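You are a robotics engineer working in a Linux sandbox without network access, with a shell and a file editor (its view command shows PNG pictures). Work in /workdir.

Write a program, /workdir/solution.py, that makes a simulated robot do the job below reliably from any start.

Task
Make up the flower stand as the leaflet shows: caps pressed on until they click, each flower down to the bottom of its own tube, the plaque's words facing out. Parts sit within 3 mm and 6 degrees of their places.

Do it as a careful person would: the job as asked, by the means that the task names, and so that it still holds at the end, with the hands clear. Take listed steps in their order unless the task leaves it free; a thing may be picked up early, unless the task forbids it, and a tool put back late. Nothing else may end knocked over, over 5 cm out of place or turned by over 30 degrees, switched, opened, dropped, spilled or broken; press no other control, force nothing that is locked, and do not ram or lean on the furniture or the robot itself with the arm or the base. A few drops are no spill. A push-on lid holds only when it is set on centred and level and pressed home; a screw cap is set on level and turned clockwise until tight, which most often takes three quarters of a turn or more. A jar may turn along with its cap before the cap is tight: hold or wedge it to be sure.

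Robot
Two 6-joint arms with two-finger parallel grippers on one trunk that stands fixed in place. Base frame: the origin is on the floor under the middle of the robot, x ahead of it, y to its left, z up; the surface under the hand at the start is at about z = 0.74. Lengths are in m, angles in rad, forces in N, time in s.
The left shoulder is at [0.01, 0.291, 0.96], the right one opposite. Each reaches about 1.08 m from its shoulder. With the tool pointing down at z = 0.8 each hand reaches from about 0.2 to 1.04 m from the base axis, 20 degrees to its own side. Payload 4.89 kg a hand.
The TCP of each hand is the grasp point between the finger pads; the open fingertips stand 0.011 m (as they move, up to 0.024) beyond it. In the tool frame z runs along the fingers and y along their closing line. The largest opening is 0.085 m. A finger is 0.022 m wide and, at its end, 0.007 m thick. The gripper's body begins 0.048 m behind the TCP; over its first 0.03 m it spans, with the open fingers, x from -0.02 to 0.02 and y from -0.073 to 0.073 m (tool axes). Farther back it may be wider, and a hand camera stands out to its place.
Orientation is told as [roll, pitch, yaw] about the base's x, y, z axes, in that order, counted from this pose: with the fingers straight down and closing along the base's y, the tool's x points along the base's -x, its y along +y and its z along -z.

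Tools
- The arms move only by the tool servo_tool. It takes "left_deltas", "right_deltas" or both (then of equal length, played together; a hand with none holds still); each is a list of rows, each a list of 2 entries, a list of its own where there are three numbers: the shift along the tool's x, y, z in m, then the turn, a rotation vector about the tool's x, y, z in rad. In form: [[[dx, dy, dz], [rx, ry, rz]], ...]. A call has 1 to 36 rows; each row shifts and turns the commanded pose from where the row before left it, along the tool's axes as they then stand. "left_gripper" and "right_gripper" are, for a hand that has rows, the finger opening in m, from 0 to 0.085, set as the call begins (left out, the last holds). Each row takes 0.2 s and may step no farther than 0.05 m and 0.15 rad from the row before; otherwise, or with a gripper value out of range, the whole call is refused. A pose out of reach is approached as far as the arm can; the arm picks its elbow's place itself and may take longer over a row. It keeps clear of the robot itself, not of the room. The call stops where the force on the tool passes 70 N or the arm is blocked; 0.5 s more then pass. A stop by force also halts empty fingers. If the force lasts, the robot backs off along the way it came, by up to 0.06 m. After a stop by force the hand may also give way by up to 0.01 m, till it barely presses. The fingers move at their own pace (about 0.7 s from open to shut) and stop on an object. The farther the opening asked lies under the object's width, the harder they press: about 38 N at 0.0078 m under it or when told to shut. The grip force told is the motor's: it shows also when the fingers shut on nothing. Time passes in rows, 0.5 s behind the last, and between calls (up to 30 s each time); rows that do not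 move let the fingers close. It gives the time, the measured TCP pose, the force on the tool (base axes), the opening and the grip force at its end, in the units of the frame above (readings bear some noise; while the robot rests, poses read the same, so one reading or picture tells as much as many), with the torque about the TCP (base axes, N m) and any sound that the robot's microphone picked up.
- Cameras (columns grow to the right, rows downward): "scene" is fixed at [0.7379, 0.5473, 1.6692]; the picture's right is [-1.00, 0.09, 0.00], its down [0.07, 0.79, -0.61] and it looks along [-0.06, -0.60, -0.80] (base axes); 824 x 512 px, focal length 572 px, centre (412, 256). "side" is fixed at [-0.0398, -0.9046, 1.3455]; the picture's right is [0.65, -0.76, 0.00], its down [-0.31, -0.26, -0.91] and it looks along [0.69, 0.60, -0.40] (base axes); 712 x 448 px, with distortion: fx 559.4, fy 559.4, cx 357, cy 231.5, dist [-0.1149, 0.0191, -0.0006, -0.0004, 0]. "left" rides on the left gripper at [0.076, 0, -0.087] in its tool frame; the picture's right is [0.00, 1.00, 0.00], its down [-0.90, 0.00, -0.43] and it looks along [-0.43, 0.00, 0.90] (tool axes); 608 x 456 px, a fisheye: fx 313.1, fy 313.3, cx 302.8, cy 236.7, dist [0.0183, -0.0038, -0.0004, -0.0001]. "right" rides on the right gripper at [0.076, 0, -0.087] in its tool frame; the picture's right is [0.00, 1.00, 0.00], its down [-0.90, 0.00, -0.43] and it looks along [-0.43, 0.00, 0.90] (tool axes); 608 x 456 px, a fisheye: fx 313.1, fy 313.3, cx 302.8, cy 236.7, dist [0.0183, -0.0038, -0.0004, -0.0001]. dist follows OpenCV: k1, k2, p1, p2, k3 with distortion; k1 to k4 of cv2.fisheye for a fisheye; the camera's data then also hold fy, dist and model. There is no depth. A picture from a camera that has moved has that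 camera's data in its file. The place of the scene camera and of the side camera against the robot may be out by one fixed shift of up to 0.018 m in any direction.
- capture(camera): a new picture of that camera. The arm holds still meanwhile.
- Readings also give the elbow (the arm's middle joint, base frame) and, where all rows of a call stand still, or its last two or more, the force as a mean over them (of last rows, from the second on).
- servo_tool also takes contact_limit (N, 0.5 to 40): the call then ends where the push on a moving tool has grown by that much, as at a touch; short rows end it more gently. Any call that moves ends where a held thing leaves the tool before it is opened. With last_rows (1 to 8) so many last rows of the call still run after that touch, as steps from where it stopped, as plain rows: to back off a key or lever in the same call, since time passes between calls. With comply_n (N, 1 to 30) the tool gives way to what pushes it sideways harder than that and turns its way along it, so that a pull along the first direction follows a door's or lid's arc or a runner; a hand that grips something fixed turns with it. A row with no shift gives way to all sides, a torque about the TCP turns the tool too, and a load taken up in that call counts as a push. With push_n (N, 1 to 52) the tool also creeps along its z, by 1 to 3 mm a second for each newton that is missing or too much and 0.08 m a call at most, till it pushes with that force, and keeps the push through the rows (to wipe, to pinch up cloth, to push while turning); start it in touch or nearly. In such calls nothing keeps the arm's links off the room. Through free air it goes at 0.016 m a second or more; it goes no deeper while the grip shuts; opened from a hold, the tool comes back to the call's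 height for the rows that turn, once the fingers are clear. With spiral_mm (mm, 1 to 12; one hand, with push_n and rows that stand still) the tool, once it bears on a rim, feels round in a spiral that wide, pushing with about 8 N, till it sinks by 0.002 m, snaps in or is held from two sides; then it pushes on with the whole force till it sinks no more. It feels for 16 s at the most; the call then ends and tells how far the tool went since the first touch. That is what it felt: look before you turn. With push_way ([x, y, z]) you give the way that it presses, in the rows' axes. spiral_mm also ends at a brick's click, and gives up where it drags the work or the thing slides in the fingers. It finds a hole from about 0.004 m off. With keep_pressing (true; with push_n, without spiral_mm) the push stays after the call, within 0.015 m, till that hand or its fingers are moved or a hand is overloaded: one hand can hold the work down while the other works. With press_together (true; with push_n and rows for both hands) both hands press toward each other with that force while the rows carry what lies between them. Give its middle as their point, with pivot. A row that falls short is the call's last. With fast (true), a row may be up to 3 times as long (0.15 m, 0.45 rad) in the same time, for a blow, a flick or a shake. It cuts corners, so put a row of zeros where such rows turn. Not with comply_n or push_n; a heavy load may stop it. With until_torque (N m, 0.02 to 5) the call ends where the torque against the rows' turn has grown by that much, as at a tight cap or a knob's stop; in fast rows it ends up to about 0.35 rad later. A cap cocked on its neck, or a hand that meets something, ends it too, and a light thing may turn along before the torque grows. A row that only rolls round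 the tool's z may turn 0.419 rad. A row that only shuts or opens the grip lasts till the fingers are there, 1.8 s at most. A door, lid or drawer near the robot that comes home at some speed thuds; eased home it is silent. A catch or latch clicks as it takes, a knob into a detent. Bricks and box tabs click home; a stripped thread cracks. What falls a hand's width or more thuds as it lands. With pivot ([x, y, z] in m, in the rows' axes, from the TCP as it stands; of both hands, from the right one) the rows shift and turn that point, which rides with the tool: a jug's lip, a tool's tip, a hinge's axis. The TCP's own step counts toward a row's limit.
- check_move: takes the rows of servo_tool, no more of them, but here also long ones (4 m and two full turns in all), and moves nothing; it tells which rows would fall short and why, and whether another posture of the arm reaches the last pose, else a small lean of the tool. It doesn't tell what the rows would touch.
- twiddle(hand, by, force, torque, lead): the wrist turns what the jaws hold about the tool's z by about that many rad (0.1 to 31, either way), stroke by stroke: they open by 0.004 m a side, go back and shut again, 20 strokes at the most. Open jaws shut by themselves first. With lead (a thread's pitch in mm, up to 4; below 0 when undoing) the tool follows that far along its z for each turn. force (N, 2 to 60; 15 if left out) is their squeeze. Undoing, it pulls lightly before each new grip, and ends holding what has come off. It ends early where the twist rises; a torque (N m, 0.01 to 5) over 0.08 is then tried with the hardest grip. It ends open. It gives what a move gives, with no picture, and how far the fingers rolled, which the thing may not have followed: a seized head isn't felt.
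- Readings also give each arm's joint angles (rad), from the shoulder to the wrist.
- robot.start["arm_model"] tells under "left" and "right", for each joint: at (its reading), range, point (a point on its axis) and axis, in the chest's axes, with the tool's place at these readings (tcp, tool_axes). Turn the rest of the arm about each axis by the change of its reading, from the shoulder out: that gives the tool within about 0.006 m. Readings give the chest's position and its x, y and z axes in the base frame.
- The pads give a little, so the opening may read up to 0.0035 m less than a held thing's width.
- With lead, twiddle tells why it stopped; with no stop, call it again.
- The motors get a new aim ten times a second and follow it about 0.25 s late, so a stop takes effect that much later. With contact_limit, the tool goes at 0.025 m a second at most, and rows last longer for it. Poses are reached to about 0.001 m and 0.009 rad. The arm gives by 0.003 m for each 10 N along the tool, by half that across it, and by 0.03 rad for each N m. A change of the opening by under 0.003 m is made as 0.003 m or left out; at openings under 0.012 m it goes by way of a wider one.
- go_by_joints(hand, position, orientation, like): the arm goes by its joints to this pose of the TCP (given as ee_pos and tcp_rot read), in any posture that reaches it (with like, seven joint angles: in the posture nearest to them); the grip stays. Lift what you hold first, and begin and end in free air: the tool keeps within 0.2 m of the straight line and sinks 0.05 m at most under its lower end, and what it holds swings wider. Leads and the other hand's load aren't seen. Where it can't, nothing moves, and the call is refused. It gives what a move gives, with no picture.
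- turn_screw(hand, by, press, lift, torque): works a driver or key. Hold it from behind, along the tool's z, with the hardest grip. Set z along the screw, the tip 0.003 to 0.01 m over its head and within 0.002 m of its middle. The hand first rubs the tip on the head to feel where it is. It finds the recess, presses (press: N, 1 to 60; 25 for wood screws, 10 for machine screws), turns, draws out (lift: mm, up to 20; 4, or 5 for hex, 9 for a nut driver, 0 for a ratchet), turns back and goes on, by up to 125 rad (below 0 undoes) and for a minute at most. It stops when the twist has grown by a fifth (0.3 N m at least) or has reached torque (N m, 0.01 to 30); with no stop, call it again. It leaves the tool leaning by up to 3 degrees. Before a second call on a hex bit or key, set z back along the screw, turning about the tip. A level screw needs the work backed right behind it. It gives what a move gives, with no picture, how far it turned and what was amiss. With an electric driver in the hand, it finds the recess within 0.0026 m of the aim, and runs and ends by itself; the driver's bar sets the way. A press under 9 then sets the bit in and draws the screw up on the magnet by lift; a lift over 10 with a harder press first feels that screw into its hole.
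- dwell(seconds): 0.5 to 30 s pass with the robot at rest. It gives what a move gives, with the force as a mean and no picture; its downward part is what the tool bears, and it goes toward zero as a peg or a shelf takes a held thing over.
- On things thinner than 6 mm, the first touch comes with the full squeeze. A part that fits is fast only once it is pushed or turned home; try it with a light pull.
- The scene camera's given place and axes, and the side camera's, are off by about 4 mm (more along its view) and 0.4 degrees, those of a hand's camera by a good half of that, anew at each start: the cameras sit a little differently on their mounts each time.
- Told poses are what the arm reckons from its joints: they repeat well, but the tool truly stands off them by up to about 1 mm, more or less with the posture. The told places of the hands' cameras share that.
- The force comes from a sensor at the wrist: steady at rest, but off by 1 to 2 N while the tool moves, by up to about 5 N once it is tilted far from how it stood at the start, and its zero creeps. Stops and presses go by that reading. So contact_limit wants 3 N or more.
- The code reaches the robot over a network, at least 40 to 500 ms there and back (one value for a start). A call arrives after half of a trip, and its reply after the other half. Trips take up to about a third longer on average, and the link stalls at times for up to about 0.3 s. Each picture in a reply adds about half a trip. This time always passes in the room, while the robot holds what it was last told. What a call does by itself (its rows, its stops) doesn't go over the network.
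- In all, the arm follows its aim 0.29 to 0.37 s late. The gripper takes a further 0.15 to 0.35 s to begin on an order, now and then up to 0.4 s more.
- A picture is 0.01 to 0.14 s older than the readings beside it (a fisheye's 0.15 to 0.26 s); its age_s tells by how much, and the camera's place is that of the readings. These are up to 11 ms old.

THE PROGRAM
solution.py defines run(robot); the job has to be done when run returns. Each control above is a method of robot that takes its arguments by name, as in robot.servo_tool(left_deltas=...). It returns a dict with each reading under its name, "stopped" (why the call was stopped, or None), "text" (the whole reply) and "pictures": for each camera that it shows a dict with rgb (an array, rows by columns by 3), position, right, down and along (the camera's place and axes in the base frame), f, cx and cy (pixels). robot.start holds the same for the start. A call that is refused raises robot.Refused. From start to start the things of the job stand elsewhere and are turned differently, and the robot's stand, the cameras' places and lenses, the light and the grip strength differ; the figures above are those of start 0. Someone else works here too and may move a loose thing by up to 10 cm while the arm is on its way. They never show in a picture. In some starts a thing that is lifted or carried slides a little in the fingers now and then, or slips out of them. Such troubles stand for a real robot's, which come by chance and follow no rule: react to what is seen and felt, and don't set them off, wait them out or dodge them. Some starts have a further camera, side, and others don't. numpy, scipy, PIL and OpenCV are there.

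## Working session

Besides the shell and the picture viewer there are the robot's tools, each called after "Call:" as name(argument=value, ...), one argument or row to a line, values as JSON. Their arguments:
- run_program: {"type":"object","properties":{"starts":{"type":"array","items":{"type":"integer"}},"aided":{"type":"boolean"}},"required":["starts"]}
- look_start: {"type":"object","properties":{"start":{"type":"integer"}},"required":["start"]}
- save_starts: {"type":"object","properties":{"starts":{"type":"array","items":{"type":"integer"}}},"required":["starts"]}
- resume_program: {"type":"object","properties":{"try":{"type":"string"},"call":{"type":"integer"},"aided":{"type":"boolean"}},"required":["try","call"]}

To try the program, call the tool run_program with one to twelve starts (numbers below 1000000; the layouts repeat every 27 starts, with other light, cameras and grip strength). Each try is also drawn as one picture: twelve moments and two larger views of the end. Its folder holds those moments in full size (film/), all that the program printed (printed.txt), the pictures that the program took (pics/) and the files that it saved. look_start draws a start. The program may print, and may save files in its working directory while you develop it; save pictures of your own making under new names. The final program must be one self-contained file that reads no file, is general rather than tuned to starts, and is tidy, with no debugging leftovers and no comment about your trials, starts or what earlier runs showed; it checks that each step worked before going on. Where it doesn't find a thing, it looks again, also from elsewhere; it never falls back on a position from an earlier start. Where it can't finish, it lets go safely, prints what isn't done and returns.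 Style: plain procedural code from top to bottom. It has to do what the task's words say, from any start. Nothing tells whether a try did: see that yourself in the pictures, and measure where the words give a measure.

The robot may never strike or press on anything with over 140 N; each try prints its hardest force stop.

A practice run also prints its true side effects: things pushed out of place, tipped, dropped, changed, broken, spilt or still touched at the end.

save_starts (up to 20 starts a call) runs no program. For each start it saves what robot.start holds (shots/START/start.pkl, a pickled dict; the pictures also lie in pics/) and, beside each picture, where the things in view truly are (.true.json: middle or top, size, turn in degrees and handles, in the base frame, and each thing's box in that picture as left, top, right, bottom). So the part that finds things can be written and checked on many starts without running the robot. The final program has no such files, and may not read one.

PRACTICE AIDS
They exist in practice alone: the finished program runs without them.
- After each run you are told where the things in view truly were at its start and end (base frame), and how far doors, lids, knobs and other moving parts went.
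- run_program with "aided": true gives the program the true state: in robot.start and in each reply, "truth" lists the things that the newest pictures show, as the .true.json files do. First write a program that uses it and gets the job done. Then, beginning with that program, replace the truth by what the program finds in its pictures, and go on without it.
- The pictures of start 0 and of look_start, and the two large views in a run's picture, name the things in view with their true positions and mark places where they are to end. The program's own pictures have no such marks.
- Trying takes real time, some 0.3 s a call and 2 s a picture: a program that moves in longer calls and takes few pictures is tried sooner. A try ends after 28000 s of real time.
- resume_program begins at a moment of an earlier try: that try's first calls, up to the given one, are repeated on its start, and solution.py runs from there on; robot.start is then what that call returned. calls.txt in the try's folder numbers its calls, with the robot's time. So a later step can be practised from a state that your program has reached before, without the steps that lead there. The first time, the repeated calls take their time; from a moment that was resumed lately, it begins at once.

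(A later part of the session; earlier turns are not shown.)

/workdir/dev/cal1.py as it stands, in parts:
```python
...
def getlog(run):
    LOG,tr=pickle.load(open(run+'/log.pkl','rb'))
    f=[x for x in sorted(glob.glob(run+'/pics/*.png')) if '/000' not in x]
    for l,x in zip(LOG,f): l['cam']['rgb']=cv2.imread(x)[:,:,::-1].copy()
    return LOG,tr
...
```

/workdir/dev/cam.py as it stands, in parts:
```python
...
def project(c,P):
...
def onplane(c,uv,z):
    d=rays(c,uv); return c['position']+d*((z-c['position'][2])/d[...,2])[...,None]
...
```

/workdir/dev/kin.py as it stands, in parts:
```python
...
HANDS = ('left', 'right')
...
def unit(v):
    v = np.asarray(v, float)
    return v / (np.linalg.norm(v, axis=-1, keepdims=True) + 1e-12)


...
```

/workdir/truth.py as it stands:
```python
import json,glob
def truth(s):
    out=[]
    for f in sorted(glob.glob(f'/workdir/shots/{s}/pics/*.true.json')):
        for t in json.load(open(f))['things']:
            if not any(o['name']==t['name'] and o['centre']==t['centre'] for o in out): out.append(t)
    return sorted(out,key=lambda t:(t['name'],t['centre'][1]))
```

Call:
run_program(
  starts=[0],
  aided=true,
)

```text
start 0: the program ran to its end; ended at 129 s after 83 calls; force stops 0; side effects: none; picture: runs/012_start0/film.png
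truly, at the start (base frame, m): slate stand base middle [0.731, -0.155, 0.752], turned -90.0 degrees; stand post middle [0.855, -0.09, 0.78], turned -75.0 degrees; stand post middle [0.663, 0.185, 0.78], turned -109.0 degrees; top rail middle [0.537, -0.114, 0.746], turned -86.0 degrees; water tube middle [0.843, 0.27, 0.805], turned -90.0 degrees; short rose middle [0.853, -0.656, 0.752], turned -93.0 degrees; water tube middle [0.843, 0.21, 0.805], turned -90.0 degrees; short daisy middle [0.651, -0.535, 0.764], turned -14.0 degrees; water tube middle [0.843, 0.15, 0.805], turned -90.0 degrees; short gerbera middle [0.913, -0.165, 0.756], turned -172.0 degrees; water tube middle [0.843, 0.09, 0.805], turned -90.0 degrees; short carnation middle [0.643, -0.268, 0.754], turned 172.0 degrees; gift plaque middle [0.704, -0.414, 0.772], turned -117.0 degrees; tube cap middle [0.612, 0.115, 0.747], turned 71.0 degrees; tube cap middle [0.628, -0.109, 0.747], turned 3.0 degrees; tube cap middle [0.842, 0.014, 0.747], turned 0.0 degrees
truly, at the end (base frame, m): slate stand base middle [0.731, -0.155, 0.752], turned -90.0 degrees; stand post middle [0.855, -0.09, 0.78], turned -75.0 degrees; stand post middle [0.663, 0.185, 0.78], turned -109.0 degrees; top rail middle [0.537, -0.114, 0.746], turned -86.0 degrees; water tube middle [0.844, 0.269, 0.805], turned -90.0 degrees; short rose middle [0.853, -0.656, 0.752], turned -93.0 degrees; water tube middle [0.844, 0.209, 0.805], turned -90.0 degrees; short daisy middle [0.651, -0.535, 0.764], turned -14.0 degrees; water tube middle [0.845, 0.149, 0.805], turned -87.0 degrees; short gerbera middle [0.913, -0.165, 0.756], turned -172.0 degrees; water tube middle [0.843, 0.09, 0.805], turned -90.0 degrees; short carnation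 middle [0.643, -0.268, 0.754], turned 172.0 degrees; gift plaque middle [0.704, -0.414, 0.772], turned -117.0 degrees; tube cap middle [0.612, 0.113, 0.747], turned 72.0 degrees; tube cap middle [0.847, 0.148, 0.866], turned 0.0 degrees; tube cap middle [0.844, 0.209, 0.861], turned -90.0 degrees
grip [0.612, 0.1141, 0.7639] [-0.4, -1.0, 1.2] 0.0273 2.5 ['stopped in row 1 (left hand): the held thing left the tool; the comman']
4.1:0,-0,1:24.8/0 3.0:0,-0,1:24.8/0 1.0:0,1,0:24.8/0 0.0:0,1,1:24.8/0 -0.2:1,0,4:24.8/1 -0.3:0,1,6:24.8/1 -0.3:-0,1,9:25.1/1 -0.6:-0,2,11:25.1/2 -0.7:-0,2,13:25.7/2 -0.7:-0,2,15:25.7/2 -1.0:-0,2,18:26.0/4 -0.3:-0,0,21:22.9/5 -0.3:0,0,23:22.9/6 -0.4:-0,0,26:22.9/6 -0.4:0,0,28:22.9/6 -0.5:-0,0,31:22.9/6
grip [0.8415, 0.0132, 0.7643] [0.1, 0.1, 3.0] 0.0177 33.0 []
3.6:-0,0,0:31.6/38 2.6:1,-0,1:31.6/38 0.7:0,0,-0:31.6/38 -0.6:1,-0,-0:31.6/38 -1.6:0,0,0:31.6/37 -3.7:1,-0,0:31.6/38 -5.0:1,0,-0:31.6/38 -6.6:1,0,0:31.6/38 -7.6:0,0,2:31.6/38 -7.8:0,1,4:31.6/38 -7.9:0,0,6:31.6/38 -8.0:-0,1,9:31.6/38 -8.1:0,0,11:31.6/38 -8.2:0,0,13:31.6/38 -8.4:0,0,17:31.6/38 -9.2:0,0,18:31.6/38*
grip [0.6278, -0.1099, 0.7642] [0.4, -0.7, 3.1] 0.0236 6.1 []
3.3:1,1,0:30.1/34 2.2:1,1,0:30.1/34 0.6:0,0,0:30.1/34 0.0:0,0,1:30.1/34 -0.1:0,0,4:30.1/34 -0.2:-1,0,8:30.1/34 -0.2:-1,1,10:30.1/34 -0.3:-1,1,12:30.1/34 -0.4:-1,1,15:30.1/34 -0.6:-1,1,16:30.1/34 -0.8:-1,1,20:30.1/34 -1.1:-1,1,22:30.1/34 -1.0:-1,2,23:30.1/34 -1.4:-1,2,25:30.1/34 -1.9:-1,2,28:30.1/35 -2.8:-1,2,29:30.4/34 -6.4:-0,2,24:30.4/34 -6.5:-0,2,28:30.4/34 -6.6:-0,2,30:30.4/34 -6.8:-0,2,32:30.4/33
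```

```bash
cd /workdir
mkdir -p src; cat > dev/col1.py <<'E'
import sys; sys.path.insert(0,'/workdir/dev'); sys.path.insert(0,'/workdir')
from cal1 import *
from truth import truth
import cam
D={}
for run in sorted(glob.glob('runs/010*')):
    LOG,_=getlog(run); tr=truth(int(run.split('start')[1]))
    for h in HANDS:
        V=[l['cam'] for l in LOG if l['hand']==h]
        meds=[]
        for c in V:
            for k in('position','right','down','along'): c[k]=np.array(c[k])
            j,i=np.meshgrid(np.arange(40,570,4),np.arange(20,270,4)); P=cam.onplane(c,np.stack([j,i],-1),0.74)
            m=(P[...,0]>0.3)&(P[...,0]<0.9)&(abs(P[...,1])<0.6)
            meds.append(np.median(c['rgb'][i[m],j[m]],0))
        ref=np.median(meds[:6],0)
        print(run[-8:],h,ref,[int(m[1]) for m in meds])
        for c in V[:7]:
            for t in tr:
                n=t['name'].split()[-1]; p=np.array(t['centre']); y=np.radians(t['yaw']); d=np.array([np.cos(y),np.sin(y),0])
                if n=='base': pts=[p+[0,0,0.012]+d*k for k in(-.062,0,.062)]
                elif n=='rail': pts=[p+[0,0,0.006]+d*k for k in(-.062,0,.062)]
                elif n=='post': pts=[p]
                elif n=='cap': pts=[p+[0,0,0.003]+d*0.009]
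                elif n=='tube': pts=[p+[0,0,k] for k in(0.02,0.04)]
                else: continue
                for q in pts:
                    u,v=cam.project(c,q).round().astype(int)
                    if 40<u<570 and 20<v<270 and np.linalg.norm(q-c['position'])<0.55:
                        x=np.log((c['rgb'][v-1:v+2,u-1:u+2].mean((0,1))+8)/(ref+8))
                        D.setdefault(n,[]).append([x[0]-x[1],x[2]-x[1],x[1]])
for n,x in D.items(): print(n,len(x)); print(np.percentile(x,[2,10,50,90,98],0).T)
E
python dev/col1.py
```

```text
_start14 left [166. 148. 125.] [154, 152, 138, 131, 144, 162, 147, 140, 160]
_start14 right [157.5 147.5 123.5] [156, 136, 145, 134, 150, 161, 130, 120, 111, 135]
_start16 left [174.5 161.  145. ] [172, 163, 146, 155, 159, 181, 147, 154, 140]
_start16 right [164.  151.  130.5] [150, 146, 152, 148, 165, 164, 157, 123, 135, 148]
_start17 left [162. 151. 134.] [156, 145, 150, 125, 152, 158, 141, 124, 150]
_start17 right [167.  151.  129.5] [154, 140, 132, 148, 164, 170, 133, 129, 118, 141]
_start20 left [197.5 186.  169. ] [201, 189, 165, 159, 183, 194, 186, 157, 183]
_start20 right [199.5 175.5 153. ] [189, 180, 160, 170, 171, 202, 167, 159, 142, 158]
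_start24 left [169.5 153.5 134. ] [159, 148, 139, 135, 161, 167, 151, 155, 156]
_start24 right [164.5 149.  128. ] [149, 143, 130, 162, 149, 161, 149, 123, 124, 144]
_start25 left [196.  174.5 154. ] [178, 190, 149, 148, 171, 183, 175, 157, 162]
_start25 right [203.5 182.  158. ] [193, 182, 152, 175, 182, 185, 164, 148, 127, 141]
_start26 left [148.5 135.  120. ] [142, 147, 127, 122, 128, 157, 137, 136, 132]
_start26 right [171.5 145.5 119. ] [151, 137, 137, 141, 150, 160, 138, 122, 118, 105]
_start27 left [186.5 156.5 129.5] [156, 158, 140, 143, 157, 175, 145, 139, 156]
_start27 right [164.5 156.  138.5] [155, 159, 134, 137, 157, 169, 145, 127, 138, 133]
0_start5 left [166. 161. 146.] [150, 164, 158, 144, 171, 180, 144, 142, 139]
0_start5 right [158.  151.5 135. ] [158, 152, 127, 134, 157, 151, 142, 102, 113, 118]
0_start9 left [144.  133.5 119.5] [147, 139, 124, 124, 128, 149, 120, 130, 137]
0_start9 right [168.5 137.5 110.5] [145, 130, 116, 122, 152, 158, 131, 123, 129, 131]
cap 117
[[-0.86 -0.84 -0.78 -0.69 -0.61]
 [-0.39 -0.37 -0.34 -0.29 -0.27]
 [-0.69 -0.53 -0.33 -0.2  -0.16]]
post 80
[[ 0.11  0.16  0.21  0.26  0.27]
 [-0.25 -0.24 -0.17 -0.08 -0.05]
 [-1.39 -1.22 -0.97 -0.68 -0.47]]
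tube 214
[[-0.27 -0.23 -0.14 -0.02  0.07]
 [-0.23 -0.21 -0.13 -0.09 -0.05]
 [-0.47 -0.41 -0.26 -0.17 -0.1 ]]
base 151
[[-0.12 -0.12 -0.11 -0.1  -0.09]
 [ 0.12  0.13  0.14  0.17  0.17]
 [-0.37 -0.33 -0.18 -0.09 -0.05]]
rail 142
[[ 0.08  0.08  0.13  0.19  0.2 ]
 [-0.12 -0.11 -0.05  0.01  0.02]
 [-0.97 -0.87 -0.63 -0.38 -0.33]]
```

```bash
cd /workdir; cat > dev/col2.py <<'E'
import sys; sys.path.insert(0,'/workdir/dev'); sys.path.insert(0,'/workdir')
from cal1 import *
import cam
out=[]
for run,h,k in (('runs/010_start17','right',2),('runs/010_start25','left',3),('runs/010_start20','right',3)):
    LOG,_=getlog(run)
    V=[l['cam'] for l in LOG if l['hand']==h]; px=[]
    for c in V[:6]:
        for q in('position','right','down','along'): c[q]=np.array(c[q])
        j,i=np.meshgrid(np.arange(40,570,4),np.arange(20,270,4)); P=cam.onplane(c,np.stack([j,i],-1),0.74)
        m=(P[...,0]>0.3)&(P[...,0]<0.9)&(abs(P[...,1])<0.6); px.append(c['rgb'][i[m],j[m]])
    ref=np.median(np.vstack(px),0)
    im=cv2.GaussianBlur(V[k]['rgb'].astype(np.float32),(0,0),0.8)
    x=np.log((im+8)/(ref+8)); rg=x[...,0]-x[...,1]; bg=x[...,2]-x[...,1]
    cm=lambda a,s:cv2.applyColorMap(np.clip(128+a/s*127,0,255).astype(np.uint8),cv2.COLORMAP_JET)
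    out.append(np.hstack([cv2.rotate(a,cv2.ROTATE_180) for a in (np.ascontiguousarray(V[k]['rgb'][:,:,::-1]),cm(rg,0.15),cm(bg,0.15),cm(x[...,1],0.8))]))
cv2.imwrite('pics/a.png',cv2.resize(np.vstack(out),None,fx=0.8,fy=0.8,interpolation=cv2.INTER_AREA))
E
python dev/col2.py
```

```text
(no output)
```

View /workdir/pics/a.png

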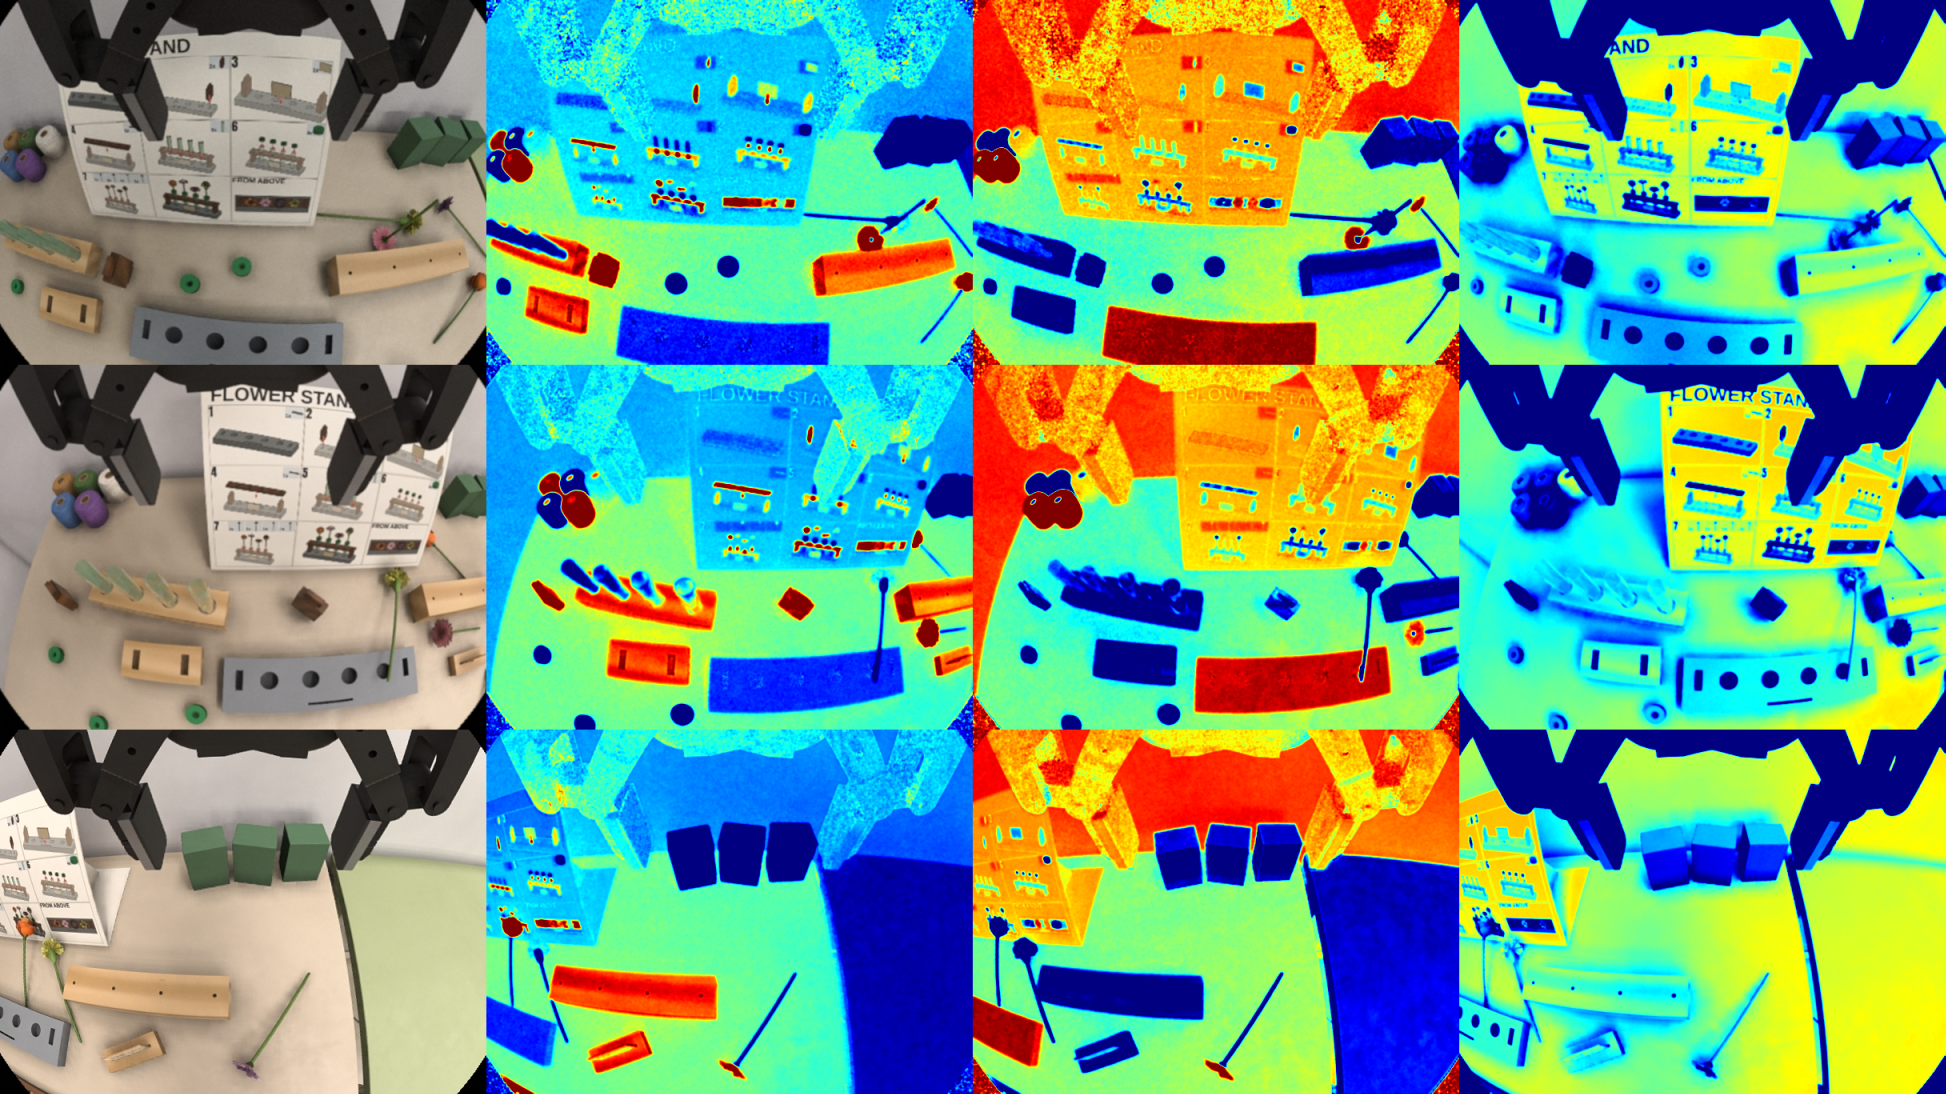

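```bash
cd /workdir; cat > dev/col3.py <<'E'
import sys; sys.path.insert(0,'/workdir/dev'); sys.path.insert(0,'/workdir')
from cal1 import *
from truth import truth
import cam
D={}
for run in sorted(glob.glob('runs/010*')+glob.glob('runs/007*')):
    LOG,_=getlog(run); tr=truth(int(run.split('start')[1]))
    for h in HANDS:
        V=[l['cam'] for l in LOG if l['hand']==h]; px=[]
        for c in V[:6]:
            for k in('position','right','down','along'): c[k]=np.array(c[k])
            j,i=np.meshgrid(np.arange(40,570,4),np.arange(20,270,4)); P=cam.onplane(c,np.stack([j,i],-1),0.74)
            m=(P[...,0]>0.3)&(P[...,0]<0.9)&(abs(P[...,1])<0.6); px.append(c['rgb'][i[m],j[m]])
        ref=np.median(np.vstack(px),0)
        for c in V[:6]:
            x=np.log((cv2.GaussianBlur(c['rgb'].astype(np.float32),(0,0),0.7)+2)/(ref+2)); X=np.stack([x[...,0]-x[...,1],x[...,2]-x[...,1],x[...,1]],-1)
            for t in tr:
                n=t['name'].split()[-1]; p=np.array(t['centre']); y=np.radians(t['yaw']); d=np.array([np.cos(y),np.sin(y),0])
                u,v=cam.project(c,p).round().astype(int)
                if not(100<u<500 and 50<v<250 and np.linalg.norm(p-c['position'])<0.5): continue
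                if n=='plaque':
                    nn=np.cross(d,[0,0,1])
                    if abs(unit(c['position']-p)@nn)<0.3: continue
                    q=p+np.array([[0,0,z] for z in(0.019,0.022) for k in range(9)])+np.tile(np.linspace(-.028,.028,9),2)[:,None]*d
                    uv=cam.project(c,q).round().astype(int); D.setdefault(n,[]).append(X[uv[:,1],uv[:,0]])
                elif n in('rose','daisy','gerbera','carnation'):
                    Y=X[max(v-85,0):min(v+85,272),u-85:u+85].reshape(-1,3); D.setdefault(n,[]).append(Y[::2])
            D.setdefault('all',[]).append(X[20:270:3,60:550:3].reshape(-1,3))
out=[]
for n in('all','plaque','rose','daisy','gerbera','carnation'):
    X=np.vstack(D[n]); 
    H=np.histogram2d(X[:,1],X[:,0],bins=(440,440),range=((-1.2,1.0),(-1.0,1.2)))[0]
    im=cv2.applyColorMap(np.clip(np.log1p(H)*(40 if n!='plaque' else 120),0,255).astype(np.uint8),cv2.COLORMAP_INFERNO)
    for k in range(0,440,40): im[k,:]=np.maximum(im[k,:],50); im[:,k]=np.maximum(im[:,k],50)
    im[240]=120; im[:,200]=120
    cv2.putText(im,n,(5,18),0,0.6,(0,255,0),2); out.append(cv2.resize(im,None,fx=1.3,fy=1.3))
print(np.percentile(np.vstack(D['plaque']),[2,10,50,90,98],0).T)
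cv2.imwrite('pics/a.png',np.vstack([np.hstack(out[:3]),np.hstack(out[3:])]))
E
python dev/col3.py
```

```text
[[ 0.01  0.02  0.04  0.08  0.09]
 [-0.15 -0.13 -0.08 -0.05 -0.04]
 [-0.25 -0.17 -0.08  0.03  0.09]]
```

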